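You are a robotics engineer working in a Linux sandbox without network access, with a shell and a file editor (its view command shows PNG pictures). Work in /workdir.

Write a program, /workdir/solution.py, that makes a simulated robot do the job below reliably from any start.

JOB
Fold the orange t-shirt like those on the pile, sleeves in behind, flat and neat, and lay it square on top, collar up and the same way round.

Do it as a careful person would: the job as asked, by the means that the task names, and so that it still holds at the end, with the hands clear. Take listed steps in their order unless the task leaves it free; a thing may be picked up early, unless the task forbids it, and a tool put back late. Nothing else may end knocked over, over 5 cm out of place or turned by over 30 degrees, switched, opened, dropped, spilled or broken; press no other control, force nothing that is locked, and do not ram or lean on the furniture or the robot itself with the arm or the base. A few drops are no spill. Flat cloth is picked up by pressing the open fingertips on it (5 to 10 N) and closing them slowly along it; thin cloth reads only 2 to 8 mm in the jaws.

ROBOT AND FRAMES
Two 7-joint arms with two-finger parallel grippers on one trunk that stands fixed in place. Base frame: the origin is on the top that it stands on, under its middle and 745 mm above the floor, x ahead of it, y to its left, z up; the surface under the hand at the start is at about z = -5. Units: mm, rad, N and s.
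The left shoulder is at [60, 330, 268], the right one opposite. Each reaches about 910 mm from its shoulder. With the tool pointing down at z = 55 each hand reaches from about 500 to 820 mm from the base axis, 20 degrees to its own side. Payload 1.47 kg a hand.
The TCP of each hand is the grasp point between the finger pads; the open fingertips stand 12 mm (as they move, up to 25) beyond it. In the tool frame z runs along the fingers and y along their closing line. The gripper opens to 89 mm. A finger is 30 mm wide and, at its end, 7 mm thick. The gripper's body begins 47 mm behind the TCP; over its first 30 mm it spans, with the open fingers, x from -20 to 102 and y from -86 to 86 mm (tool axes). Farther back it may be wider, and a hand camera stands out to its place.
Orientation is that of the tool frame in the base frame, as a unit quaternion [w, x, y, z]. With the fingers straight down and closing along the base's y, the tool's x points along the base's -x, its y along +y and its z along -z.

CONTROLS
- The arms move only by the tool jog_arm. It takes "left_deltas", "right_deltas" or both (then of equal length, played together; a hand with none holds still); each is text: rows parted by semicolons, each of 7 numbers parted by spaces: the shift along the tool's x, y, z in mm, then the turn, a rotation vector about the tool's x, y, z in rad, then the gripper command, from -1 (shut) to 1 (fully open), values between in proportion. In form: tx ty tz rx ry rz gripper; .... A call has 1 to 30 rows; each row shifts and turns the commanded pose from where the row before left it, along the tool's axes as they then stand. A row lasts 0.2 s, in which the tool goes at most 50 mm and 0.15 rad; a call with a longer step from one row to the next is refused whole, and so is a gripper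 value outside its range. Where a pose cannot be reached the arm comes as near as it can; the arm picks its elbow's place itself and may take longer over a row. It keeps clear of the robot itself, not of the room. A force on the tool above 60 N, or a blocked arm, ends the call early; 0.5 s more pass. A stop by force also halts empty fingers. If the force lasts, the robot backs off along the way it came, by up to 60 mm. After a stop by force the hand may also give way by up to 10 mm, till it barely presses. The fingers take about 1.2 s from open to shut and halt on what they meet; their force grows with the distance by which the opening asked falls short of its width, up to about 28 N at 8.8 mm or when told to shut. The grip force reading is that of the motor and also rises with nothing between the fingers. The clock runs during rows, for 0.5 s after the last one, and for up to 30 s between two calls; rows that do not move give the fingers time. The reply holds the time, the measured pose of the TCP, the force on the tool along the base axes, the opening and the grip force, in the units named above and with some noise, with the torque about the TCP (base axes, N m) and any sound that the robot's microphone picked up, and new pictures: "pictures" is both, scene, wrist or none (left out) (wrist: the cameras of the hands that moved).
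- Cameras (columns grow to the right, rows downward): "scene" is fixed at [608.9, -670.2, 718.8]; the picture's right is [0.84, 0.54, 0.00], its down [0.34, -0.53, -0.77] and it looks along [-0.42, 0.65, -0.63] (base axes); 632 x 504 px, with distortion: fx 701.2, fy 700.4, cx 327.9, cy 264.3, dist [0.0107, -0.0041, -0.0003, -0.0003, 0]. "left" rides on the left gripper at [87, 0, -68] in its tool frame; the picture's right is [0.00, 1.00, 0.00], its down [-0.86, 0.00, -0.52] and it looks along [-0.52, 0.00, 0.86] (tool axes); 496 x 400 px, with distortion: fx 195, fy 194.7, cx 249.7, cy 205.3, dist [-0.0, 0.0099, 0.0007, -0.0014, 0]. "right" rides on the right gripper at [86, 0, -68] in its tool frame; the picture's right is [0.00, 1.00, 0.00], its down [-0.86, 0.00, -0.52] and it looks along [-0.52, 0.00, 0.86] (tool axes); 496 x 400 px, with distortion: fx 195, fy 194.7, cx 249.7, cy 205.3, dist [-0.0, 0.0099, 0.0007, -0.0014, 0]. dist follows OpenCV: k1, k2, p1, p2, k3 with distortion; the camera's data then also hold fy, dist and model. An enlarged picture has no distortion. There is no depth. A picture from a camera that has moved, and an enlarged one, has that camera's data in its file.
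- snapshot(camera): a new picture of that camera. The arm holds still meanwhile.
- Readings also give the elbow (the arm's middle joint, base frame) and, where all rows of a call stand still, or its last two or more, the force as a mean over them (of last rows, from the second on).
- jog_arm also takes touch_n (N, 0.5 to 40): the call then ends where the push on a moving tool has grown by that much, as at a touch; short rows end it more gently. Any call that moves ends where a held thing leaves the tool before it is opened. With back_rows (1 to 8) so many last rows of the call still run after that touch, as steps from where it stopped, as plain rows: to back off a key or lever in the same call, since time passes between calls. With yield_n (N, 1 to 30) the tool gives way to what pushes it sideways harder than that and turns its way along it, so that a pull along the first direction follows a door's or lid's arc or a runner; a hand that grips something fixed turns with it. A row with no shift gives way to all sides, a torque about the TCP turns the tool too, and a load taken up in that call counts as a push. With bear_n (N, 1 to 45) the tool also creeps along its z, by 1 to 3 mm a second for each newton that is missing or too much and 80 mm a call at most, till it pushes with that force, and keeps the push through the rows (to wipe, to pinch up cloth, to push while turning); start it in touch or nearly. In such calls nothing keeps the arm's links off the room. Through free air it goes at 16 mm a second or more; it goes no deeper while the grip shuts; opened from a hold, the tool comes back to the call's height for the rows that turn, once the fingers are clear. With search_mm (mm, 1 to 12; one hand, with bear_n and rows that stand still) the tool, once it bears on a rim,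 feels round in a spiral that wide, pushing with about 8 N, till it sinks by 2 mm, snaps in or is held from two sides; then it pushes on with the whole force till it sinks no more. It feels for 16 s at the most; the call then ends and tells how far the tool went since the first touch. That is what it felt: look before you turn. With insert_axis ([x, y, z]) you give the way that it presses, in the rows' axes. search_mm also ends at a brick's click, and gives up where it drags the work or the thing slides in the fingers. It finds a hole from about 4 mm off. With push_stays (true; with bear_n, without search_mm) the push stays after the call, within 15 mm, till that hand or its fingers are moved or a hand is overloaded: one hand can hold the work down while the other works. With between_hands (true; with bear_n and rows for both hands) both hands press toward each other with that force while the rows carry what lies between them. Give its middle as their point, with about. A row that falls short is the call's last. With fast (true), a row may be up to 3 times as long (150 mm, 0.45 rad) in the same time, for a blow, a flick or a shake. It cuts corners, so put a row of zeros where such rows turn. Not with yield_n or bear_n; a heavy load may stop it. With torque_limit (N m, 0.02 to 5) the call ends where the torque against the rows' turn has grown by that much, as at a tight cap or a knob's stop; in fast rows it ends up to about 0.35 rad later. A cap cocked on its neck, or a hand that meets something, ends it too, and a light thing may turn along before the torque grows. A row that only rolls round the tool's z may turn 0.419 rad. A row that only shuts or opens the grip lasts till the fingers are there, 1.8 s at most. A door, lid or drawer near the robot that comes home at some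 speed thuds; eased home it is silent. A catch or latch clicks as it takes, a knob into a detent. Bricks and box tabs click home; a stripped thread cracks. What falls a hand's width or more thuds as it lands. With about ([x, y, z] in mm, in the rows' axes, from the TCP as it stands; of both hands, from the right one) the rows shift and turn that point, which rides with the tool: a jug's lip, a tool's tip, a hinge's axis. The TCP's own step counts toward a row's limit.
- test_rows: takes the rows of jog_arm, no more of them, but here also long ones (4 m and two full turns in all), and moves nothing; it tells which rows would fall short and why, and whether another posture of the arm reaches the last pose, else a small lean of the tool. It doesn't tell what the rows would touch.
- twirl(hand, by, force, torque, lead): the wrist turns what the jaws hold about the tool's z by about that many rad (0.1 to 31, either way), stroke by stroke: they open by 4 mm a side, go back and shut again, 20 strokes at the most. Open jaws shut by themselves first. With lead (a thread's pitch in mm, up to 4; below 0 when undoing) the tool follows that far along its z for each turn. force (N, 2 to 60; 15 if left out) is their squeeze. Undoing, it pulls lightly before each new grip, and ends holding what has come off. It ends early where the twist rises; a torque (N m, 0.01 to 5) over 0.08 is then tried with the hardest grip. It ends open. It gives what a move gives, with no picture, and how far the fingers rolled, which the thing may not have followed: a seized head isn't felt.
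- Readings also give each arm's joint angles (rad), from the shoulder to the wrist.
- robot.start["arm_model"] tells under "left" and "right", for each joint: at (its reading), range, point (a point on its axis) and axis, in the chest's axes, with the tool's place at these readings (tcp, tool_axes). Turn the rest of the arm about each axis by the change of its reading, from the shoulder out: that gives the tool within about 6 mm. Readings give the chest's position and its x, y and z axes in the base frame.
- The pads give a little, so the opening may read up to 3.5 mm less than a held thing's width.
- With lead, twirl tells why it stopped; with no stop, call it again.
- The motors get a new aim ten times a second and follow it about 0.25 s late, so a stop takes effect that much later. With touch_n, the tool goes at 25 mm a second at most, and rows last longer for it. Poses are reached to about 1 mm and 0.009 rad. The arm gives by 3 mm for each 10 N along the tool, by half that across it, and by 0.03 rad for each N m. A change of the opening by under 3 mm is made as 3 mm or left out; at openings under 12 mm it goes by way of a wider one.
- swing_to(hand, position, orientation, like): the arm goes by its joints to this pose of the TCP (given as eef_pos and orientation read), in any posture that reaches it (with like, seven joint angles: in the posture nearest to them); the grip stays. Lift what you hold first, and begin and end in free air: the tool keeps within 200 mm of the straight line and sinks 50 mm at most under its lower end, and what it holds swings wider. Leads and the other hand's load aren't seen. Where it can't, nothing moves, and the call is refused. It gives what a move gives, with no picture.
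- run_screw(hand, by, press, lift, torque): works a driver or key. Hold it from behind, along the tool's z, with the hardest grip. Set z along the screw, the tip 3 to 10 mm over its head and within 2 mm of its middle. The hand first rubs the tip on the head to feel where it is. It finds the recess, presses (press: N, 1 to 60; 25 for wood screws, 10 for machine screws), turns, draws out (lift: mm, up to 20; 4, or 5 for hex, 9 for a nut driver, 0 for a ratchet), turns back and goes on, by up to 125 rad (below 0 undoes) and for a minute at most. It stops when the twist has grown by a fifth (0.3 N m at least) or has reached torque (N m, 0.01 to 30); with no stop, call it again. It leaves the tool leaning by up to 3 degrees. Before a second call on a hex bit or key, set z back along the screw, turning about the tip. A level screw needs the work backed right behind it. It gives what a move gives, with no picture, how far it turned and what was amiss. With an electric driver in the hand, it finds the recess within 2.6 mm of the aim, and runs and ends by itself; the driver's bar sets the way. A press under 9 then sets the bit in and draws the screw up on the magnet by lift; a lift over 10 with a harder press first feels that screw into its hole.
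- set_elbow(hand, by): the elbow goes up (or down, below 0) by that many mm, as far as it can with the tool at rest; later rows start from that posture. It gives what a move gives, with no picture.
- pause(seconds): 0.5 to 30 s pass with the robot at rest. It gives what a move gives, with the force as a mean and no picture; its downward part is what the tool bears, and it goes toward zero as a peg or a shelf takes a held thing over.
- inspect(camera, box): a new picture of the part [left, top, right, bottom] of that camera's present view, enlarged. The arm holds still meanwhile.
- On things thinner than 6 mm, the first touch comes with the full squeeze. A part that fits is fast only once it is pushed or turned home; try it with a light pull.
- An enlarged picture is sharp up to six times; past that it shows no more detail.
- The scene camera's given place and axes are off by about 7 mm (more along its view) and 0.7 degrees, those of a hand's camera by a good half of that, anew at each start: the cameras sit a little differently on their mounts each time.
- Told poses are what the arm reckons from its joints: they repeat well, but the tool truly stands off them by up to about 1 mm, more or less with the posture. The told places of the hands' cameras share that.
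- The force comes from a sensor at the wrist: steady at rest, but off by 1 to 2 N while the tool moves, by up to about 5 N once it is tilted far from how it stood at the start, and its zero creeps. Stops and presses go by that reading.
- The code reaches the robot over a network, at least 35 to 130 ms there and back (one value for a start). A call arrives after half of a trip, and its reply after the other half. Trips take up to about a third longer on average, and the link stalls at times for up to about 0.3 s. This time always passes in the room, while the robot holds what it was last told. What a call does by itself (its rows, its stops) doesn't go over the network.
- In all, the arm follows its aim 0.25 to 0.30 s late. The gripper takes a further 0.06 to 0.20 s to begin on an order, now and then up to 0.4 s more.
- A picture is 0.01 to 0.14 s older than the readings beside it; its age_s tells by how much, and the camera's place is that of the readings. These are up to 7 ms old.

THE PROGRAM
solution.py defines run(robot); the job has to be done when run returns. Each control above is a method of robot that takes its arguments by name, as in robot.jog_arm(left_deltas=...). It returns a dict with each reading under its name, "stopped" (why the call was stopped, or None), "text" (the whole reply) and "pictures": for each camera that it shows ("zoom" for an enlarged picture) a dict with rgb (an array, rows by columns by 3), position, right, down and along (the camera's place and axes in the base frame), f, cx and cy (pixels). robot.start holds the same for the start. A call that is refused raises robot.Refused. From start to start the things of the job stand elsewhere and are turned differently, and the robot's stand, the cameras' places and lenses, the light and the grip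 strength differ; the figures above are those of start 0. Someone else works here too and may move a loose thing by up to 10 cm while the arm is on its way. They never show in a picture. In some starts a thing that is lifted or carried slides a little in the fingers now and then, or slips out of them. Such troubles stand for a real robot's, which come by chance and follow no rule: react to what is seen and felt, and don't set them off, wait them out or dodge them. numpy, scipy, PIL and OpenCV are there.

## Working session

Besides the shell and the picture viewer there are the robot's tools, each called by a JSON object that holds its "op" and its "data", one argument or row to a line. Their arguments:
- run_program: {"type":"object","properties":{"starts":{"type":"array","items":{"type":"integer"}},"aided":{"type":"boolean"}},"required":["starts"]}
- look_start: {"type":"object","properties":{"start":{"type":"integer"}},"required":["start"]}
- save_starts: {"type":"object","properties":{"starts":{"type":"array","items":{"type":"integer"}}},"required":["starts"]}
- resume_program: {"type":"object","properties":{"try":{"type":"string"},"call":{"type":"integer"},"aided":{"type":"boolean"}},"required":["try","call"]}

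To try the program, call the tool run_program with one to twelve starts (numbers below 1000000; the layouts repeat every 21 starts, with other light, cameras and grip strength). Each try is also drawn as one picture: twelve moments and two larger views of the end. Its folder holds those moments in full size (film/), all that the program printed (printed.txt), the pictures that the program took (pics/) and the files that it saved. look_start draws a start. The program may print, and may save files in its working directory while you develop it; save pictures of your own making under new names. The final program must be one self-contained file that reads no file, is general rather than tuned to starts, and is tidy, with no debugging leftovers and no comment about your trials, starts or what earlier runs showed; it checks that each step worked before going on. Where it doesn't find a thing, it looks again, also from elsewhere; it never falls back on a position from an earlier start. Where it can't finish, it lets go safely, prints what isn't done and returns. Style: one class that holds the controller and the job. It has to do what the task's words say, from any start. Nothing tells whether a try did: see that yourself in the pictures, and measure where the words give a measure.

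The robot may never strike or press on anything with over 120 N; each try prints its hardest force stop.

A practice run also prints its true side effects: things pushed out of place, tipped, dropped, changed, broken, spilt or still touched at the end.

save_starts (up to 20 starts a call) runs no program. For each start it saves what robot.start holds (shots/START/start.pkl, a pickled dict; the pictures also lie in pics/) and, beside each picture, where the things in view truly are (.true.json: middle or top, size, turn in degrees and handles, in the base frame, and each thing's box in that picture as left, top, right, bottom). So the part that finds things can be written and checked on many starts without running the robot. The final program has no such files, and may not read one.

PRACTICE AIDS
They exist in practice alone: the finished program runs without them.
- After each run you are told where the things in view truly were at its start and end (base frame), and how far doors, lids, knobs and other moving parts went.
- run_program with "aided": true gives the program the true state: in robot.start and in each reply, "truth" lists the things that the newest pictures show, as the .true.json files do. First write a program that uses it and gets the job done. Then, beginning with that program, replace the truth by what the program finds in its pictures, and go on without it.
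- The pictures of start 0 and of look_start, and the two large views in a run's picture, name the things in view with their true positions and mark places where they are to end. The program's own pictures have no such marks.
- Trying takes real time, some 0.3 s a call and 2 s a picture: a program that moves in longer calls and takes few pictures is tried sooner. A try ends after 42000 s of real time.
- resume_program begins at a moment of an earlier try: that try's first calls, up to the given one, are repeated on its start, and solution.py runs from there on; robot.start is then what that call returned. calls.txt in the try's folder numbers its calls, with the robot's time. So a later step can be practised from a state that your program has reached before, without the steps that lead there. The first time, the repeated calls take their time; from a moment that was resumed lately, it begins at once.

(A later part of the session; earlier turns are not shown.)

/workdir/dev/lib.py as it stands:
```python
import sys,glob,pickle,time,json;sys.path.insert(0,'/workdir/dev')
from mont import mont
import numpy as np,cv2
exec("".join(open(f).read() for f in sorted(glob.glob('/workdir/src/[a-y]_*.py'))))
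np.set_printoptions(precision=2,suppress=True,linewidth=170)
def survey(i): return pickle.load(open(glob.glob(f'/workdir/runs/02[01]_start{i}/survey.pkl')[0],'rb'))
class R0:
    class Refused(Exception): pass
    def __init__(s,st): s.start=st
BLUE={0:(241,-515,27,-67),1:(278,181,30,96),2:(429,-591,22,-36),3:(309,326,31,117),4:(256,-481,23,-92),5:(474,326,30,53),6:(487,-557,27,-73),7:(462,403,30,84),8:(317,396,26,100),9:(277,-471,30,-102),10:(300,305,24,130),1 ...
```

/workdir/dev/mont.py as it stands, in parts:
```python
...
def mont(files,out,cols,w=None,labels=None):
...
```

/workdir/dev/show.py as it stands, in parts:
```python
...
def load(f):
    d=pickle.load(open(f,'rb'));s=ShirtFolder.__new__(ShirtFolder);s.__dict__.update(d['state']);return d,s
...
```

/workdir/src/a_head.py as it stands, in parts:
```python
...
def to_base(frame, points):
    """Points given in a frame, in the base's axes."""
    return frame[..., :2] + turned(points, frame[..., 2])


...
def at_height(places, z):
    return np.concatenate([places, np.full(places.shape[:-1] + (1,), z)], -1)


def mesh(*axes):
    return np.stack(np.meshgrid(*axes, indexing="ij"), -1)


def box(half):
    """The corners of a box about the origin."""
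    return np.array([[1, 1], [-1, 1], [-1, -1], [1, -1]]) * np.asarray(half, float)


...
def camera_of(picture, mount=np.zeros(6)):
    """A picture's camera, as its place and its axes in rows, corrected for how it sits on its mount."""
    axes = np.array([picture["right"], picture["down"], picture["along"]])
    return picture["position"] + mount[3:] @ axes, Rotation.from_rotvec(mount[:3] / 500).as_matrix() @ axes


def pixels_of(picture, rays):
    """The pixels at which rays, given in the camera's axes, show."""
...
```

View /workdir/dev/m.png

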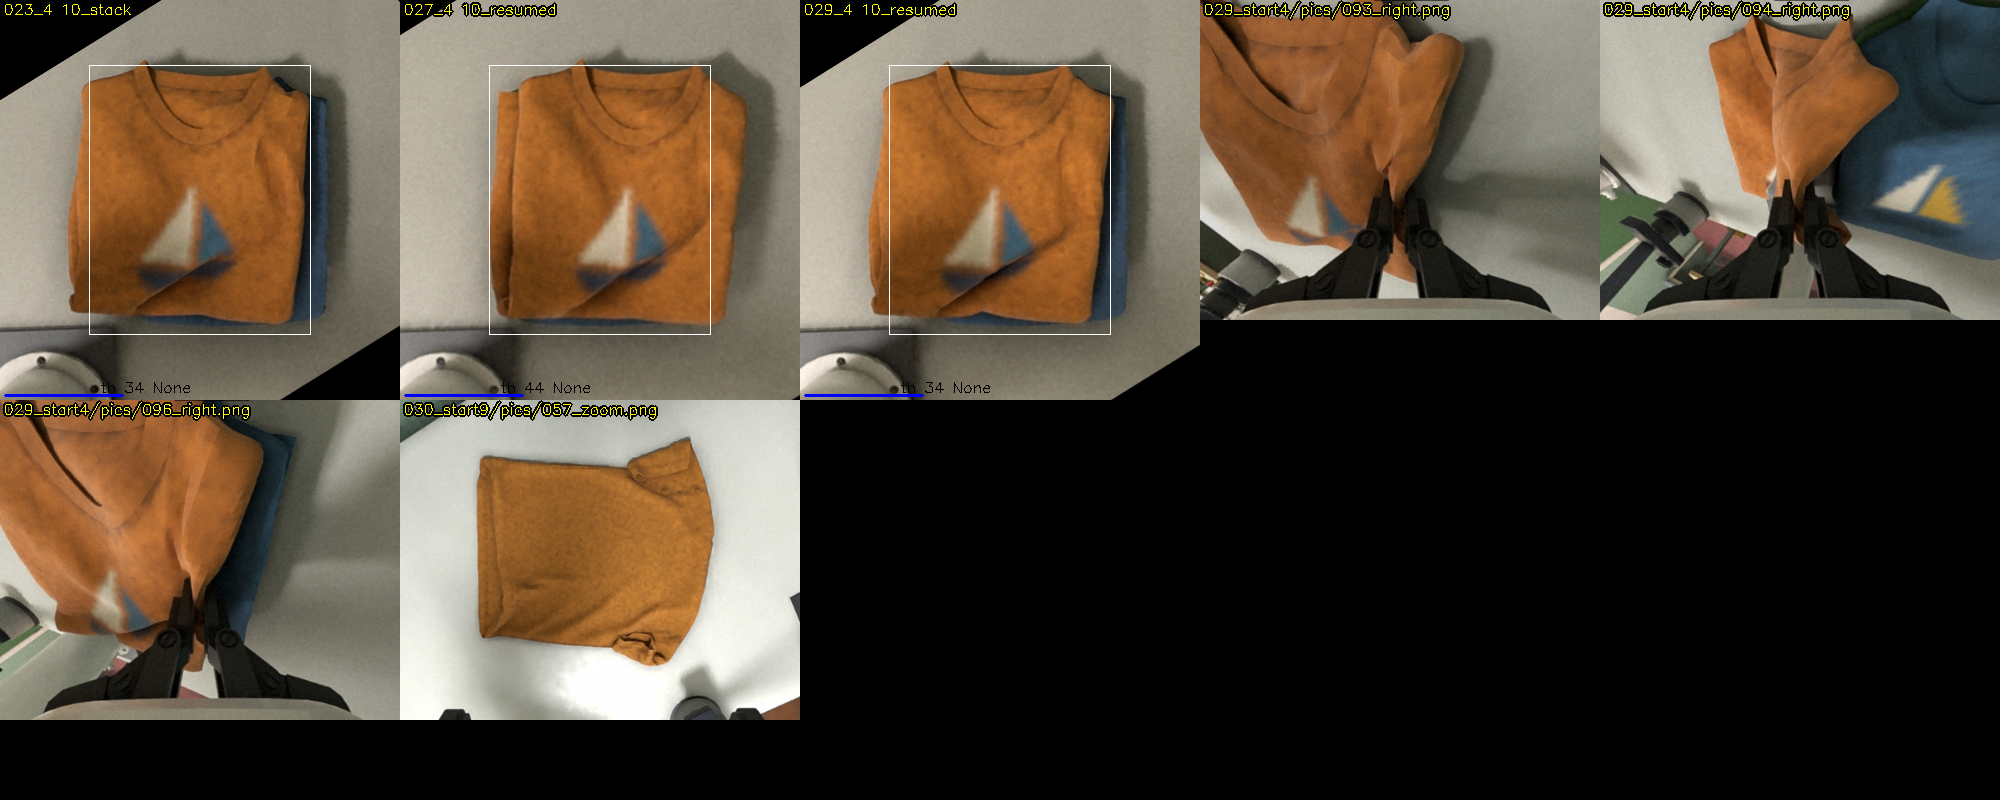

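```bash
cd /workdir && cat > dev/pv.py <<'EOF'
"""wrist pictures seen from above in the pile's true frame"""
import sys;sys.path.insert(0,'/workdir/dev')
from show import *
def pv(g,size=400,half=170):
    n=int(re.findall(r'start(\d+)',g)[0]);b=BLUE[n%21];fr=np.r_[b[:2],np.radians(b[3]+90)]
    pic=json.load(open(g[:-4]+'.json'));pic['position']=np.array(pic['position'])
    d,s=load(glob.glob(g.split('pics')[0]+'*.pkl')[0])
    ax=np.linspace(half,-half,size);P=to_base(fr,mesh(ax,ax));cam=camera_of(pic,s.mount['left' if 'left' in g else 'right'])
    im=cv2.remap(cv2.imread(g),pixels_of(pic,(at_height(P,b[2]+3)-cam[0])@cam[1].T).astype(np.float32),None,1)
    cv2.polylines(im,[((half-box((94.5,114.5)))*size/2/half).astype(np.int32)],True,(255,255,255),1);cv2.line(im,(size//2,0),(size//2,size),(255,255,255),1)
    return im
mont([pv(g) for g in sys.argv[1:]],'/workdir/dev/m.png',5,labels=[g[5:] for g in sys.argv[1:]])
EOF
python3 dev/pv.py runs/027*/pics/{091_zoom,097_right,098_right,099_right,104_zoom}.png runs/029*/pics/{094_right,096_right}.png $(ls runs/029*/pics/*zoom.png | tail -1) $(ls runs/023_start21/pics/*zoom.png | tail -1) $(ls runs/018*/pics/*zoom.png | tail -1)
```

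```text
Traceback (most recent call last):
  File "/workdir/dev/pv.py", line 12, in <module>
    mont([pv(g) for g in sys.argv[1:]],'/workdir/dev/m.png',5,labels=[g[5:] for g in sys.argv[1:]])
          ~~^^^
  File "/workdir/dev/pv.py", line 7, in pv
    d,s=load(glob.glob(g.split('pics')[0]+'*.pkl')[0])
        ~~~~^^^^^^^^^^^^^^^^^^^^^^^^^^^^^^^^^^^^^^^^^^
  File "/workdir/dev/show.py", line 6, in load
    d=pickle.load(open(f,'rb'));s=ShirtFolder.__new__(ShirtFolder);s.__dict__.update(d['state']);return d,s
                                                                                     ~^^^^^^^^^
KeyError: 'state'
```

View /workdir/dev/m.png

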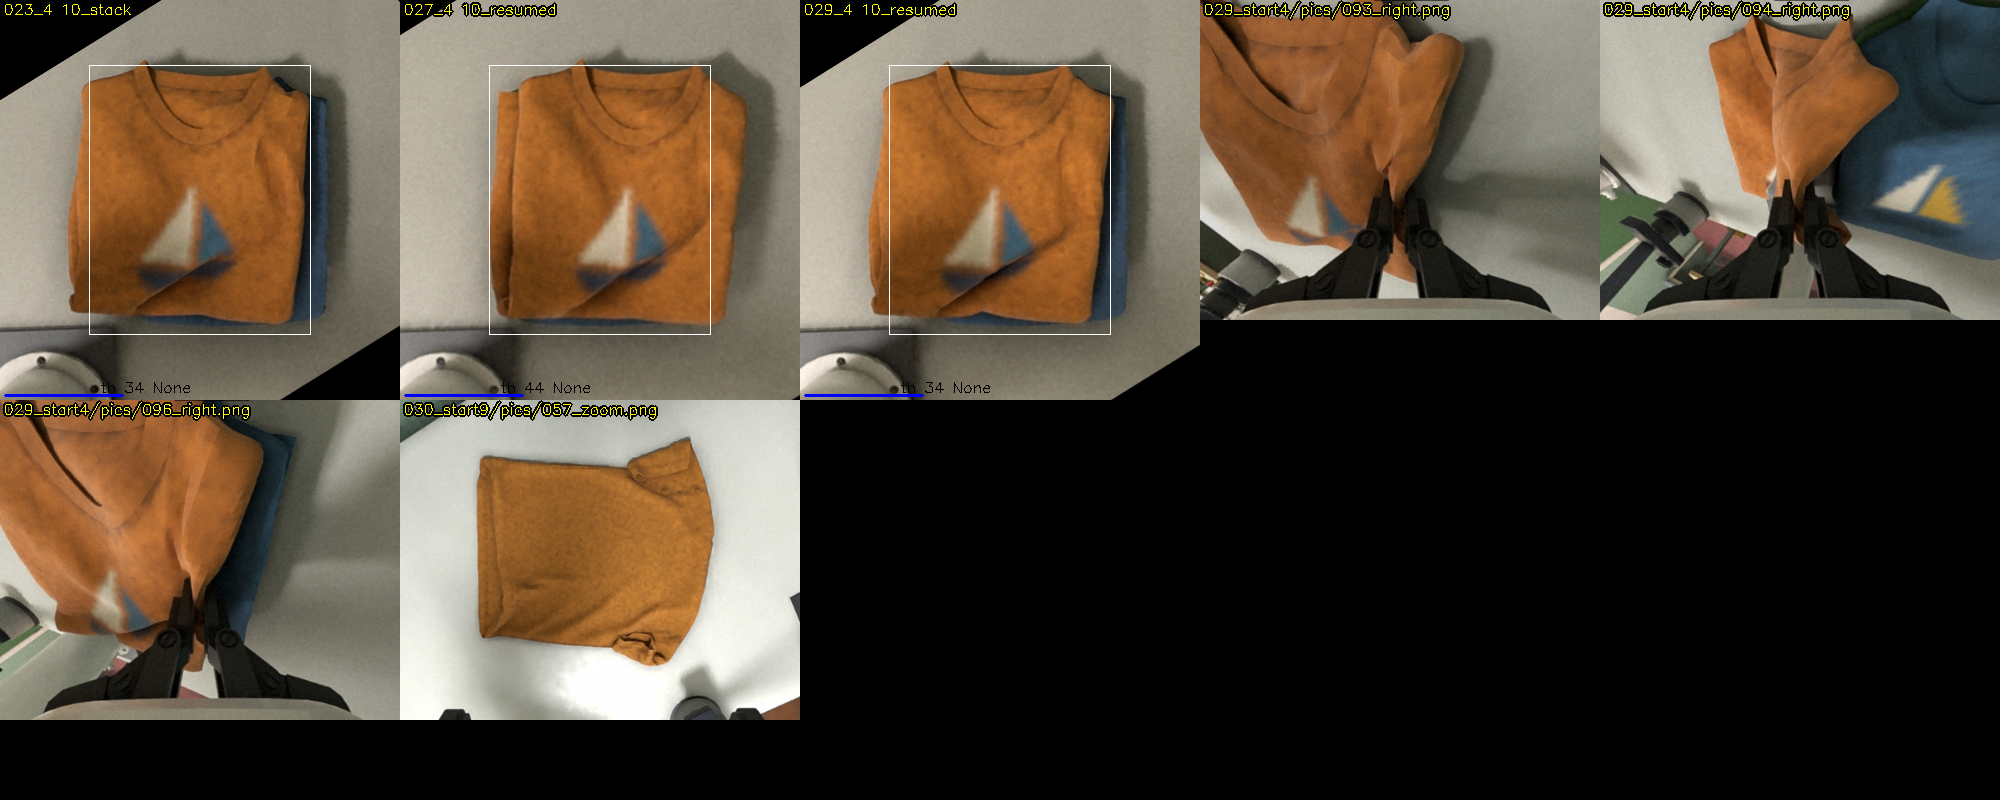

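```bash
cd /workdir && ls && ls src dev && wc -l src/* && cat src/a_head.py
```

```text
dev
pics
runs
shots
solution.py
src
start0
dev:
__pycache__
base.py
build.sh
core.py
dry.py
ed.py
exp.py
exp024.py
fin.py
lib.py
m.png
m2.png
mock.py
mont.py
plan.py
pv.py
rows.py
show.py
surv.py
view.py
why.py

src:
a_head.py
b_cloth.py
c_arm.py
d_see.py
e_job.py
z_dev.py
  256 src/a_head.py
  115 src/b_cloth.py
  254 src/c_arm.py
  116 src/d_see.py
  248 src/e_job.py
   50 src/z_dev.py
 1039 total
"""Fold the orange t-shirt and lay it on the pile of folded shirts.

The shirt is shaken out and laid face down, its sides and sleeves are folded
in, the collar half is folded over the hem half, and the folded shirt is slid
up onto the pile. The hand cameras check every step.

Lengths are in mm and angles in rad. A frame is (x, y, heading) on the table.
A waypoint is (x, y, height over the table, yaw, tilt x, tilt y, opening) of
the shut fingertips, and a track is an array of waypoints.
"""
import itertools

import cv2
import numpy as np
from scipy.optimize import least_squares
from scipy.spatial import cKDTree
from scipy.spatial.transform import Rotation

HANDS = ("left", "right")
OTHER = {"left": "right", "right": "left"}
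UP = np.array([0.0, 0.0, 1.0])
QUARTER = np.pi / 2

# The arm: link lengths, and balls (centre from the fingertips in tool axes, radius) around the hand.
TIP, TOOL, WRIST, FOREARM, UPPER_ARM, FOREARM_DIP = 25.0, 272.0, 76.0, 351.0, 298.0, 0.22
CAMERA = np.array([87.0, 0.0, -93.0])
CAMERA_AXES = np.array([[0, 1, 0], [-0.857, 0, -0.515], [-0.515, 0, 0.857]])
HAND_BALLS = np.array([
    [0, 0, -20, 25], [0, 42, -80, 38], [0, -42, -80, 38], [0, 22, -128, 41], [0, -22, -128, 41],
    [85, 0, -97, 26], [55, 0, -130, 22], [0, 0, -185, 44], [0, 0, -235, 47], [0, 0, -285, 50]], float)
RADII = np.r_[HAND_BALLS[:, 3], 62, 60, 52, 60, 80, 70, 70]

# The trunk's foot, bracket and mast, as rods: two ends and a radius.
TRUNK = (((0, 0, 0), (0, 0, 40), 55), ((-80, 0, 90), (45, 0, 90), 34), ((0, 0, 0), (-130, 0, 800), 20))

# Half of the flat shirt's outline, from the middle of its hem: toward the collar, and to the side.
HALF_SHIRT = np.array([[0, 159], [260, 162], [256, 202], [341, 247], [399, 130], [424, 60], [438, 52],
                       [424, 22]], float)
SHIRT = np.vstack([HALF_SHIRT, HALF_SHIRT[::-1] * [1, -1]])
HEM, SLEEVE, LENGTH = HALF_SHIRT[0], HALF_SHIRT[3], HALF_SHIRT[6, 0]


# -------------------------------------------------------------------- geometry

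def norm(v):
    return np.linalg.norm(v, axis=-1)


def unit(v):
    return v / np.maximum(norm(v), 1e-9)[..., None]


def dot(a, b):
    return np.sum(a * b, axis=-1)


def heading(v):
    return np.arctan2(v[..., 1], v[..., 0])


def toward(angle):
    return np.stack([np.cos(angle), np.sin(angle)], -1)


def wrap(angle, about=0.0, period=2 * np.pi):
    return (angle - about + period / 2) % period - period / 2 + about


def turned(vectors, angle):
    vectors = np.asarray(vectors, float)
    return vectors[..., :1] * toward(angle) + vectors[..., 1:2] * toward(angle + QUARTER)


def to_base(frame, points):
    """Points given in a frame, in the base's axes."""
    return frame[..., :2] + turned(points, frame[..., 2])


def to_frame(frame, points):
    """Points given in the base's axes, in a frame."""
    return turned(points - frame[..., :2], -frame[..., 2])


def at_height(places, z):
    return np.concatenate([places, np.full(places.shape[:-1] + (1,), z)], -1)


def mesh(*axes):
    return np.stack(np.meshgrid(*axes, indexing="ij"), -1)


def box(half):
    """The corners of a box about the origin."""
    return np.array([[1, 1], [-1, 1], [-1, -1], [1, -1]]) * np.asarray(half, float)


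def outside_box(points, half):
    """How far points lie outside a box about the origin; below zero inside it."""
    over = np.abs(points) - half
    return norm(np.maximum(over, 0)) + np.minimum(over.max(-1), 0)


def to_rod(points, first, second):
    """How far points lie from the line between two ends."""
    points, rod = points - first, np.subtract(second, first)
    return norm(points - np.clip(points @ rod / (rod @ rod), 0, 1)[..., None] * rod)


def along_outline(corners, spacing):
    """Evenly spaced points on a closed outline."""
    loop = np.vstack([corners, corners[:1]]).astype(float)
    run_up = np.r_[0, np.cumsum(norm(np.diff(loop, axis=0)))]
    at = np.arange(0, run_up[-1], spacing)
    return np.stack([np.interp(at, run_up, column) for column in loop.T], -1)


def area(outline):
    return cv2.contourArea(outline.astype(np.float32))


def centroid(outline):
    moments = cv2.moments(outline.astype(np.float32))
    return np.array([moments["m10"], moments["m01"]]) / moments["m00"]


# -------------------------------------------------------------------- tracks

def way(place, height, yaw, tilt=(0, 0), opening=0.0):
    return np.array([place[0], place[1], height, yaw, tilt[0], tilt[1], opening], float)


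def raised(waypoint, height):
    """The waypoint, lifted to at least a height."""
    return np.r_[waypoint[:2], max(waypoint[2], height), waypoint[3:]]


def placed(frame, track):
    """A track given in a frame, in the base's axes."""
    track = np.asarray(track)
    return np.c_[to_base(frame, track[:, :2]), track[:, 2], track[:, 3] + frame[2],
                 turned(track[:, 4:6], frame[2]), track[:, 6]]


def subdivide(track, parts):
    """The track with each leg cut into equal parts."""
    at = np.linspace(0, len(track) - 1, (len(track) - 1) * parts + 1)
    return np.stack([np.interp(at, np.arange(len(track)), column) for column in np.transpose(track)], -1)


def tool_axes(track):
    """The tool's axes, as columns, at each waypoint: straight down at its yaw, then tilted."""
    tilt = Rotation.from_rotvec(np.c_[track[:, 5], -track[:, 4], np.zeros(len(track))])
    down = Rotation.from_rotvec(np.pi * np.c_[toward(track[:, 3] / 2), np.zeros(len(track))])
    return (tilt * down).as_matrix()


# -------------------------------------------------------------------- pictures

def camera_of(picture, mount=np.zeros(6)):
    """A picture's camera, as its place and its axes in rows, corrected for how it sits on its mount."""
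    axes = np.array([picture["right"], picture["down"], picture["along"]])
    return picture["position"] + mount[3:] @ axes, Rotation.from_rotvec(mount[:3] / 500).as_matrix() @ axes


def pixels_of(picture, rays):
    """The pixels at which rays, given in the camera's axes, show."""
    x, y = (rays[..., axis] / np.maximum(rays[..., 2], 1) for axis in (0, 1))
    k1, k2, p1, p2, k3 = picture.get("dist", np.zeros(5))
    r = np.minimum(x * x + y * y, 4)
    gain = 1 + r * (k1 + r * (k2 + r * k3))
    column = picture["f"] * (x * gain + 2 * p1 * x * y + p2 * (r + 2 * x * x)) + picture["cx"]
    row = picture.get("fy", picture["f"]) * (y * gain + p1 * (r + 2 * y * y) + 2 * p2 * x * y) + picture["cy"]
    return np.clip(np.stack([column, row], -1), -1e4, 1e4)


def rays_of(picture, pixels):
    """The rays, in the camera's axes, through pixels of a hand camera's whole picture."""
    lens = np.array([[picture["f"], 0, picture["cx"]], [0, picture["fy"], picture["cy"]], [0, 0, 1]])
    flat = cv2.undistortPoints(np.array(pixels, float)[:, None], lens, np.array(picture["dist"], float))
    return at_height(flat[:, 0], 1.0)


def land(camera, rays, z):
    """Where a camera's rays meet a level plane."""
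    position, axes = camera
    rays = rays @ axes
    return position[:2] + rays[:, :2] * (z - position[2]) / np.minimum(rays[:, 2:], -0.05)


def in_view(pixels):
    """How far pixels lie inside that part of a hand camera's picture which the open hand leaves free."""
    across, row = np.abs(pixels[..., 0] - 248), pixels[..., 1]
    return np.min([248 - across, row, 325 - row, np.maximum(238 - row, 72 - across)], axis=0)


def tints(picture, camera, points):
    """How warm and how green, on a log scale, a picture shows points of the base frame; nan where it doesn't."""
    light = np.log(cv2.GaussianBlur(picture["rgb"].astype(np.float32), (0, 0), 0.8) + 6)
    tint = light @ np.array([[1, -0.5], [0, 1], [-1, -0.5]], np.float32)
    pixels = pixels_of(picture, (points - camera[0]) @ camera[1].T).astype(np.float32)
    seen = cv2.remap(tint, pixels, None, cv2.INTER_LINEAR, borderValue=(np.nan, np.nan))
    if "dist" in picture:
        seen[in_view(pixels) < 0] = np.nan
    return seen


def edges_of(picture):
    """The rays through a picture's edges, and those one pixel farther along them, the bright side on the left."""
    down, right = np.gradient(cv2.GaussianBlur(picture["rgb"][..., 2].astype(np.float32), (0, 0), 1.2))
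    strong = cv2.Canny((50 * right).astype(np.int16), (50 * down).astype(np.int16), 100, 150, L2gradient=True) > 0
    pixels = np.argwhere(strong)[:, ::-1]
    along = unit(np.c_[-down[strong], right[strong]])
    free = in_view(pixels) > 3
    return rays_of(picture, pixels[free]), rays_of(picture, (pixels + along)[free])


def outline_of(places, mask):
    """The outline of the largest patch in a map, anticlockwise in steps of 2 mm; None if there is no large one."""
    mask = cv2.morphologyEx(mask.astype(np.uint8), cv2.MORPH_OPEN, np.ones((3, 3), np.uint8))
    mask = cv2.morphologyEx(mask, cv2.MORPH_CLOSE, np.ones((5, 5), np.uint8))
    patches = [places[patch[:, 0, 1], patch[:, 0, 0]]
               for patch in cv2.findContours(mask, cv2.RETR_EXTERNAL, cv2.CHAIN_APPROX_NONE)[0]]
    largest = max(patches, key=area, default=None)
    if largest is None or area(largest) < 10000:
        return None
    return along_outline(np.mean([np.roll(largest, shift, 0) for shift in range(-2, 3)], 0), 2)


def rectangle_around(points, normals, inner):
    """The heading and the four sides' offsets of the rectangle around the inner places that most edges lie on."""
    found = []
    for angle in np.arange(0, QUARTER, 0.01):
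        votes, offsets = 0, []
        for normal in angle + QUARTER * np.arange(4):
            least = (inner @ toward(normal)).max()
            facing = points[np.abs(wrap(normals - normal)) < 0.12]
            counts = np.histogram(facing @ toward(normal), 200, (least, least + 1200))[0]
            counts = np.convolve(counts, [1, 2, 2, 2, 1], "same") + 100 * (np.arange(200) == 5)
            votes += counts.max()
            offsets.append(least + 6 * counts.argmax() + 3)
        found.append((votes, angle, *offsets))
    return np.array(max(found)[1:])


def fit_box(outline, about):
    """The frame and half size of the box that an outline's sides lie on, its heading near a given one."""
    tangents = np.roll(outline, -8, 0) - np.roll(outline, 8, 0)
    angle = np.angle(np.sum(np.exp(4j * heading(tangents)))) / 4
    for spread in (0.25, 0.15):
        off = wrap(heading(tangents) - angle, 0, QUARTER)
        angle += off[np.abs(off) < spread].mean()
    angle = wrap(angle, about, QUARTER)
    low, high = np.percentile(turned(outline, -angle), [5, 95], axis=0)
    return np.r_[turned((low + high) / 2, angle), angle], (high - low) / 2
```

```bash
cd /workdir && cat src/b_cloth.py src/c_arm.py
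```

```text
# -------------------------------------------------------------------- the shirt's outline

def corners_of(outline, least=0.8):
    """The indices of an outline's outward corners."""
    bend = wrap(heading(np.roll(outline, -15, 0) - outline) - heading(outline - np.roll(outline, 15, 0)))
    sharpest = np.max([np.roll(bend, shift) for shift in range(-15, 16)], 0)
    return np.flatnonzero((bend == sharpest) & (bend > least))


def outermost(points, direction):
    return points[np.argmax(points @ np.asarray(direction, float))]


def find_hem(outline):
    """The frame of a hem that lies free, heading into the shirt, and its left and right corner; else None."""
    found = []
    for first, second in itertools.permutations(corners_of(outline), 2):
        edge = np.roll(outline, -first, 0)[:(second - first) % len(outline) + 1]
        frame = np.r_[(edge[0] + edge[-1]) / 2, heading(edge[-1] - edge[0]) + QUARTER]
        sides = np.array([outline[first - 55] - edge[0], outline[(second + 55) % len(outline)] - edge[-1]])
        faults = np.r_[abs(norm(edge[-1] - edge[0]) - 2 * HEM[1] + 12) / 35, abs(len(edge) - HEM[1]) / 25,
                       np.abs(to_frame(frame, edge)[:, 0]).max() / 35, np.abs(wrap(heading(sides) - frame[2])) / 0.6]
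        if faults.max() < 1:
            found.append((faults.sum(), frame, edge[[0, -1]]))
    if not found:
        return None
    _, frame, ends = min(found, key=lambda option: option[0])
    return frame, np.array([outermost(outline[norm(outline - end) < 25], turned((-1, side), frame[2]))
                            for end, side in zip(ends, (1, -1))])


def fit_outline(shape, outline, frame):
    """The frame near a given one that lays a shape on an outline, and the widest gap left between the two."""
    shape, near = along_outline(shape, 4), cKDTree(outline)
    frame = least_squares(lambda trial: near.query(to_base(trial, shape))[0], frame, loss="cauchy", f_scale=6,
                          x_scale=(1, 1, 0.005), max_nfev=40).x
    shape = to_base(frame, shape)
    return frame, max(near.query(shape)[0].max(), cKDTree(shape).query(outline)[0].max())


# -------------------------------------------------------------------- the hands' tracks

def pinch(place, yaw, opening):
    return [way(place, 3, yaw, opening=opening), way(place, 9, yaw)]


def release(waypoint, onward, opening=26):
    """Opens the fingers a little, brushes the cloth out of them and leaves upward."""
    return [waypoint + way(share * np.asarray(onward), rise, 0, opening=opening)
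            for share, rise in ((0, 0), (1, 6), (1, 70))]


def trail(place, yaw, lane, turn):
    """Lifts the shirt by one spot, turns it and trails it out along a lane, so that its far end comes first."""
    lay = [way((along, 0), height, yaw + turn - lane[2])
           for along, height in ((140, 530), (40, 420), (260, 130), (400, 55), (450, 14))]
    return [np.vstack([*pinch(place, yaw, 28), way(place, 200, yaw), placed(lane, lay + release(lay[-1], (20, 0), 32))])]


def hang_by_ends(ends, site):
    """Lifts the shirt by both ends, the left one first, and lays it down again, the hem at the site's origin."""
    yaw, half = heading(ends[0] - ends[1]), 0.48 * norm(ends[0] - ends[1])
    turn = wrap(QUARTER, yaw - site[2])
    tracks = []
    for end, side in zip(ends, (1, -1)):
        lay = [way((along, side * half), height, turn) for along, height in ((-20, 400), (-50, 350), (190, 50), (290, 14))]
        tracks.append(np.vstack([*pinch(end, yaw, 28), way(end, 150, yaw),
                                 placed(site, lay + release(lay[-1], (0, 0), 40))]))
    return tracks


def lay_by_hem(site, half=145.0):
    """Lays down the shirt that hangs from its hem, collar first."""
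    lay = [[way((LENGTH + 25, across), 420, QUARTER), way((130, across), 75, QUARTER),
            way((10, across), 14, QUARTER, (0.5, 0))] for across in (half, -half)]
    return [placed(site, [way((LENGTH - 50, track[0][1]), 460, QUARTER), *track, *release(track[-1], (-15, 0))])
            for track in lay]


def hang_by_hem(hem, corners, site, flip):
    """Peels the shirt off the table by its hem and lays it down at a site, on its other face with flip."""
    spots = corners + turned([(2, -14), (2, 14)], hem[2])
    yaw = hem[2] + QUARTER
    tracks = []
    for spot, lay in zip(spots, lay_by_hem(site, norm(spots[0] - spots[1]) / 2 - 1)[::-1 if flip else 1]):
        lay[:, 3] = yaw + wrap(site[2] - hem[2] + flip * np.pi)
        tracks.append(np.vstack([*pinch(spot, yaw, 30), way(spot + 200 * toward(hem[2]), 455, yaw), lay]))
    return tracks


def fold_over(place, end, yaw, opening, height, tilt):
    """Takes the cloth's edge at a place and carries it over in an arch."""
    onward, span = unit(end - place), norm(end - place)
    arch = [way(place + (end - place) * (1 - np.cos(np.pi * share)) / 2,
                8 + (height - 8) * share + 0.36 * span * np.sin(np.pi * share), yaw, -tilt * share * onward)
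            for share in np.arange(1, 7) / 6]
    return np.array(pinch(place, yaw, opening) + arch + release(arch[-1], 22 * onward, 24))


def fold_side(shirt, corner, sleeve, crease):
    """Folds a side of the flat shirt in by its hem corner and its sleeve, given in the shirt's frame."""
    side = np.sign(crease)
    spots = [corner + (14, -2 * side), sleeve + (-4, -5 * side)]
    return [placed(shirt, fold_over(spot, spot * (1, -1) + (0, 2 * crease + 10 * side), 0, 30, 14, 0.55))
            for spot in spots]


def fold_down(shirt, shoulders):
    """Folds the collar half over the hem half by the shoulders, given in the shirt's frame."""
    tracks = [fold_over(spot - (4, 0), np.array([12, spot[1]]), QUARTER, 40, 22, 0.4) for spot in shoulders]
    for track in tracks:
        track[:, 5] = -0.15 * np.sign(track[0, 1])
    return [placed(shirt, track) for track in tracks]


class ShirtFolder:
    """The controller of both arms and the steps of the job. A step that fails raises RuntimeError."""

    def __init__(self, robot):
        self.robot = robot
        self.reading = robot.start
        chest = np.array(robot.start["chest position"])
        self.shoulder = {hand: chest + robot.start["arm_model"][hand]["point"][1] for hand in HANDS}
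        self.lens = {hand: robot.start["pictures"][hand] for hand in HANDS}
        self.mount = {hand: np.zeros(6) for hand in HANDS}
        self.white = {hand: np.zeros(2) for hand in HANDS}
        self.table_z = -5.0
        self.edges = self.walls = np.zeros((0, 3))
        self.pile = self.pile_half = None
        self.pile_height = 40.0
        self.state = {hand: self.read_state(hand) for hand in HANDS}

    # ---------------------------------------------------------------- the arms' geometry

    def azimuth(self, hand, place):
        return heading(place[..., :2] - self.shoulder[hand][:2])

    def tips(self, track):
        return track[..., :3] + self.table_z * UP

    def links(self, hand, tips, fingers):
        """Elbow, wrist and forearm axis with the elbow up, and by how much the pose strains the arm."""
        shoulder = self.shoulder[hand]
        flange = tips - TOOL * fingers
        out = unit((flange - shoulder) * [1, 1, 0])
        forearm = out
        for _ in range(3):
            wrist = flange - WRIST * unit(forearm - fingers * dot(forearm, fingers)[..., None] + 0.05 * out)
            span = norm(wrist - shoulder)
            line = unit(wrist - shoulder)
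            foot = (UPPER_ARM ** 2 - FOREARM ** 2 + span ** 2) / (2 * span)
            rise = np.sqrt(np.maximum(UPPER_ARM ** 2 - foot ** 2, 0))
            above = unit(UP - line * line[..., 2:])
            elbow = shoulder + line * foot[..., None] + above * rise[..., None]
            dip = (np.arctan2(rise, span - foot) + FOREARM_DIP)[..., None]
            forearm = line * np.cos(dip) - above * np.sin(dip)
        bend = dot(fingers, -line * np.sin(dip) - above * np.cos(dip))
        strain = np.max([200 - span, span - 628, 115 - dot(wrist - shoulder, out), 150 * (0.2 - bend)], axis=0)
        return elbow, wrist, forearm, strain

    def lean(self, hand, track, steps=31):
        """The track with the tool leant toward or away from the shoulder as far as reaching it takes."""
        track, chosen = track.copy(), np.arange(len(track))
        for extra in (np.zeros(1), np.linspace(-1, 1, steps)):
            extra = 1.5 * extra * np.abs(extra)
            tilts = track[chosen, None, 4:6] + extra[:, None] * toward(self.azimuth(hand, track[chosen]))[:, None]
            angle = norm(tilts)[..., None]
            fingers = np.concatenate([unit(tilts) * np.sin(angle), -np.cos(angle)], -1)
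            strain = np.maximum(self.links(hand, self.tips(track[chosen])[:, None], fingers)[3], 0)
            track[chosen, 4:6] = tilts[np.arange(len(chosen)), np.argmin(strain + np.abs(extra), axis=1)]
            chosen = chosen[strain[:, 0] > 0]
            if not chosen.size:
                break
        return track

    def body(self, hand, track, parts=3):
        """Along a track: the centres of the balls around the arm, and its room to its limits and to fixed things."""
        wanted = subdivide(track, parts)
        track = self.lean(hand, wanted)
        tips, axes = self.tips(track), tool_axes(track)
        elbow, wrist, forearm, strain = self.links(hand, tips, axes[:, :, 2])
        shoulder = self.shoulder[hand]
        arm = [wrist, wrist - 80 * forearm, wrist - 160 * forearm, wrist - 250 * forearm, elbow,
               (2 * elbow + shoulder) / 3, (elbow + 2 * shoulder) / 3]
        centres = np.concatenate([tips[:, None] + HAND_BALLS[:, :3] @ axes.transpose(0, 2, 1), np.stack(arm, 1)], 1)
        offset = tips - TOOL * axes[:, :, 2] - wrist
        roll = wrap(np.arctan2(dot(offset, axes[:, :, 1]), dot(offset, axes[:, :, 0])),
                    track[:, 3] - self.azimuth(hand, track))
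        room = [200 * (2.85 - np.abs(roll)), 99 - 20 * np.maximum(strain, 0),
                45 + 4 * track[:, 2] - 200 * norm(track[:, 4:6] - wanted[:, 4:6]),
                3 * (centres[..., 2] - RADII - self.table_z)[:, 1:].min(1)]
        room += [(wall[2] - centres[..., :2] @ wall[:2] - RADII).min(1) for wall in self.walls]
        other = self.shoulder[OTHER[hand]]
        room.append((to_rod(centres, shoulder * (1 - UP), shoulder) - 66 - RADII)[:, :len(HAND_BALLS)].min(1))
        room += [(to_rod(centres, foot, top) - radius - RADII).min(1)
                 for foot, top, radius in ((other * (1 - UP), other, 75), *TRUNK)]
        if self.pile is not None:
            beside = outside_box(to_frame(self.pile, centres[..., :2]), self.pile_half)
            over = centres[..., 2] - self.table_z - self.pile_height
            room.append(3 * (np.hypot(np.maximum(beside, 0), np.maximum(over, 0)) - RADII)[:, 1:].min(1))
        return centres, np.min(room, axis=0)

    @staticmethod
    def room_between(first, second):
        """The room that two arms, as body gives them, have to each other and to all else at each moment."""
        gaps = norm(first[0][:, :, None] - second[0][:, None]) - RADII[:, None] - RADII
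        return np.minimum(gaps.min((1, 2)), np.minimum(first[1], second[1]))

    def resting_places(self, hand):
        roll = np.clip(self.state[hand][3] - self.azimuth(hand, self.state[hand]), -1.6, 1.6)
        return [way(self.shoulder[hand][:2] + 270 * toward(angle), 420, angle + roll, opening=89)
                for angle in np.linspace(-2, 2, 11)]

    def aside(self, hand, busy):
        """Where a hand can wait, high up, while the other arm, as body gives it, works; and the room there."""
        state = self.state[hand]
        places = [way(state, 420, state[3], opening=89)] + self.resting_places(hand)
        rooms = [self.room_between((busy[0], np.inf), self.body(hand, [place])).min() for place in places]
        best = np.argmax(np.minimum(rooms, 70) - 0.03 * norm(np.array(places)[:, :2] - state[:2]))
        return places[best], rooms[best]

    def assign(self, roles):
        """Gives one or two tracks to the hands, either way round and less tilted if need be.

        Returns the least room along them and each hand's track.
        """
        options, found = [[] for _ in roles], []
        for tilt in (1, 0.6, 0.2):
            for (role, listed), hand in itertools.product(zip(roles, options), HANDS):
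                roll = role[:, 3] - self.azimuth(hand, role)
                first = np.ceil(-(roll.min() + roll.max()) / 2 / np.pi - 1)
                for turn in np.pi * np.array([first, first + 1]):
                    if np.abs(roll + turn).max() < max(3, np.ptp(roll) / 2 + 1.6):
                        track = np.c_[role[:, :3], role[:, 3] + turn, tilt * role[:, 4:6], role[:, 6]]
                        listed.append((hand, track, self.body(hand, track), tilt, np.abs(roll + turn).max()))
            for choice in itertools.product(*options):
                hands, tracks, bodies, tilts, rolls = zip(*choice)
                if len(set(hands)) == len(hands) and min(tilts) == tilt:
                    room = (self.room_between(*bodies) if len(hands) == 2 else bodies[0][1]).min()
                    merit = min(room, 15) + 0.2 * min(room, 50) + 10 * sum(tilts) - sum(rolls)
                    found.append((merit, room, dict(zip(hands, tracks))))
            _, room, tracks = max(found, key=lambda option: option[0])
            if room > 15 or not np.vstack(roles)[:, 4:6].any():
                break
        return room, tracks

    # ---------------------------------------------------------------- moving

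    def read_pose(self, hand):
        w, x, y, z = self.reading[hand + "_orientation"]
        return np.array(self.reading[hand + "_eef_pos"], float), Rotation.from_quat([x, y, z, w]).as_matrix()

    def read_state(self, hand):
        """The waypoint at which the hand stands, its yaw unwound as the last joint is."""
        position, axes = self.read_pose(hand)
        tilt = unit(axes[:2, 2]) * np.arccos(np.clip(-axes[2, 2], -1, 1))
        yaw = heading(Rotation.from_rotvec([-tilt[1], tilt[0], 0]).apply(axes[:, 0]))
        roll = np.sign(self.shoulder[hand][1]) * self.reading[hand + "_joint angles"][6]
        tip, opening = position + TIP * axes[:, 2], self.reading[hand + "_opening"]
        return way(tip, tip[2] - self.table_z, wrap(yaw, self.azimuth(hand, position) + roll), tilt,
                   opening if opening > 18 else 0)

    def rows(self, tracks, step, turn):
        """Cuts tracks into rows of equal duration: the TCP's place, its axes and the opening at each."""
        parts = 10
        dense = {hand: self.lean(hand, subdivide([self.state[hand], *track], parts), 121)
                 for hand, track in tracks.items()}
        cost = 1e-6
        for path in dense.values():
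            turns = Rotation.from_matrix(tool_axes(path))
            cost = np.maximum(cost, norm(np.diff(path[:, :3], axis=0)) / step)
            cost = np.maximum(cost, (turns[:-1].inv() * turns[1:]).magnitude() / turn)
        clock = np.r_[0, np.cumsum(cost)]
        legs = [np.linspace(a, b, int(np.ceil(b - a)) + 1)[1:] for a, b in zip(clock[::parts], clock[parts::parts])]
        rows = {}
        for hand, path in dense.items():
            path = np.stack([np.interp(np.concatenate(legs), clock, column) for column in path.T], -1)
            axes = tool_axes(path)
            openings = np.repeat([waypoint[6] for waypoint in tracks[hand]], [len(leg) for leg in legs])
            rows[hand] = list(zip(self.tips(path) - TIP * axes[:, :, 2], axes, openings))
        return rows

    def deltas(self, hand, rows):
        """Rows as the text that jog_arm takes."""
        position, axes = self.read_pose(hand)
        lines = []
        for next_position, next_axes, opening in rows:
            values = [*(next_position - position) @ axes, *Rotation.from_matrix(axes.T @ next_axes).as_rotvec(),
                      min(opening / 44.5 - 1, 1)]
            lines.append(" ".join(f"{value:.4f}" for value in values))
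            position, axes = next_position, next_axes
        return ";".join(lines)

    def move(self, tracks, step=42.0, turn=0.125, **options):
        """Plays the hands' tracks together from where they stand."""
        rows = self.rows(tracks, step, turn)
        for first in range(0, len(next(iter(rows.values()))), 30):
            try:
                self.reading = self.robot.jog_arm(
                    **{hand + "_deltas": self.deltas(hand, rows[hand][first:first + 30]) for hand in rows}, **options)
                trouble = self.reading["stopped"] or ("out of reach" in self.reading["text"] and "a move fell short")
            except self.robot.Refused as refusal:
                trouble = str(refusal)
            if trouble:
                self.state = {hand: self.read_state(hand) for hand in HANDS}
                raise RuntimeError(trouble)
        for hand, track in tracks.items():
            self.state[hand] = np.array(track[-1])
            if "bear_n" in options:
                self.state[hand][:3] = self.read_state(hand)[:3]

    def travel(self, goals):
        """Brings both empty hands to waypoints through free air, by the way that leaves the most room."""
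        options = []
        for hand in HANDS:
            start, goal = raised(self.state[hand], 100), raised(goals[hand], 100)
            vias = [(start + goal) / 2, start, goal, raised(start, goal[2]), raised(goal, start[2])]
            for angle in self.azimuth(hand, np.array(vias[:3])):
                vias.append(way(self.shoulder[hand][:2] + 270 * toward(angle), 250, vias[0][3]))
            tracks = np.array([[self.state[hand], start, via, goal, goals[hand]] for via in vias])
            tracks[:, 2, 6] = goal[6]
            options.append([(rank, track, self.body(hand, track, 6)) for rank, track in enumerate(tracks)])
        found = []
        for choice in itertools.product(*options):
            ranks, tracks, bodies = zip(*choice)
            room = self.room_between(*bodies)
            found.append((np.sum(np.maximum(30 - room, 0) ** 2) + 20 * sum(ranks), room, tracks))
        _, room, tracks = min(found, key=lambda option: option[0])
        if room.min() < min(room[0], 0) - 10:
            raise RuntimeError("there is no free way for the arms")
        tracks = np.array(tracks)
        moving = np.abs(np.diff(tracks, axis=1)).max((0, 2)) > 1e-3
        if moving.any():
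            self.move(dict(zip(HANDS, tracks[:, 1:][:, moving])))

    def straighten(self, hand):
        """Brings the elbow of an arm that stands in free air back over the line from shoulder to hand."""
        joints = self.reading[hand + "_joint angles"]
        if abs(joints[2]) > 0.3:
            side, azimuth = np.sign(self.shoulder[hand][1]), self.azimuth(hand, self.state[hand])
            like = [-side * azimuth, joints[1], 0, joints[3], 0, joints[5], side * (self.state[hand][3] - azimuth)]
            try:
                self.reading = self.robot.swing_to(hand=hand, position=list(self.reading[hand + "_eef_pos"]),
                                                   orientation=list(self.reading[hand + "_orientation"]),
                                                   like=[float(angle) for angle in like])
            except self.robot.Refused:
                self.reading = self.robot.set_elbow(hand=hand, by=150)

    def touch(self, place, start, end):
        """The height at which shut fingertips, going down between two heights, touch something."""
        _, tracks = max((self.assign([np.array([way(place, start, yaw), way(place, max(end, 0), yaw)])])
                         for yaw in (0, QUARTER)), key=lambda option: min(option[0], 30))
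        (hand, track), = tracks.items()
        self.approach(tracks, start)
        try:
            self.move({hand: [way(place, end, track[0, 3])]}, step=3, touch_n=3)
        except RuntimeError:
            height = self.state[hand][2]
            self.move({hand: track[:1]})
            return height
        raise RuntimeError("the fingers felt nothing where a surface should be")

    def approach(self, tracks, height):
        """Brings hands over the starts of their tracks; a hand without one gets out of the way."""
        goals = {hand: raised(track[0], height) for hand, track in tracks.items()}
        for hand in set(HANDS) - set(tracks):
            goals[hand], _ = self.aside(hand, self.body(OTHER[hand], tracks[OTHER[hand]]))
        self.travel(goals)
```

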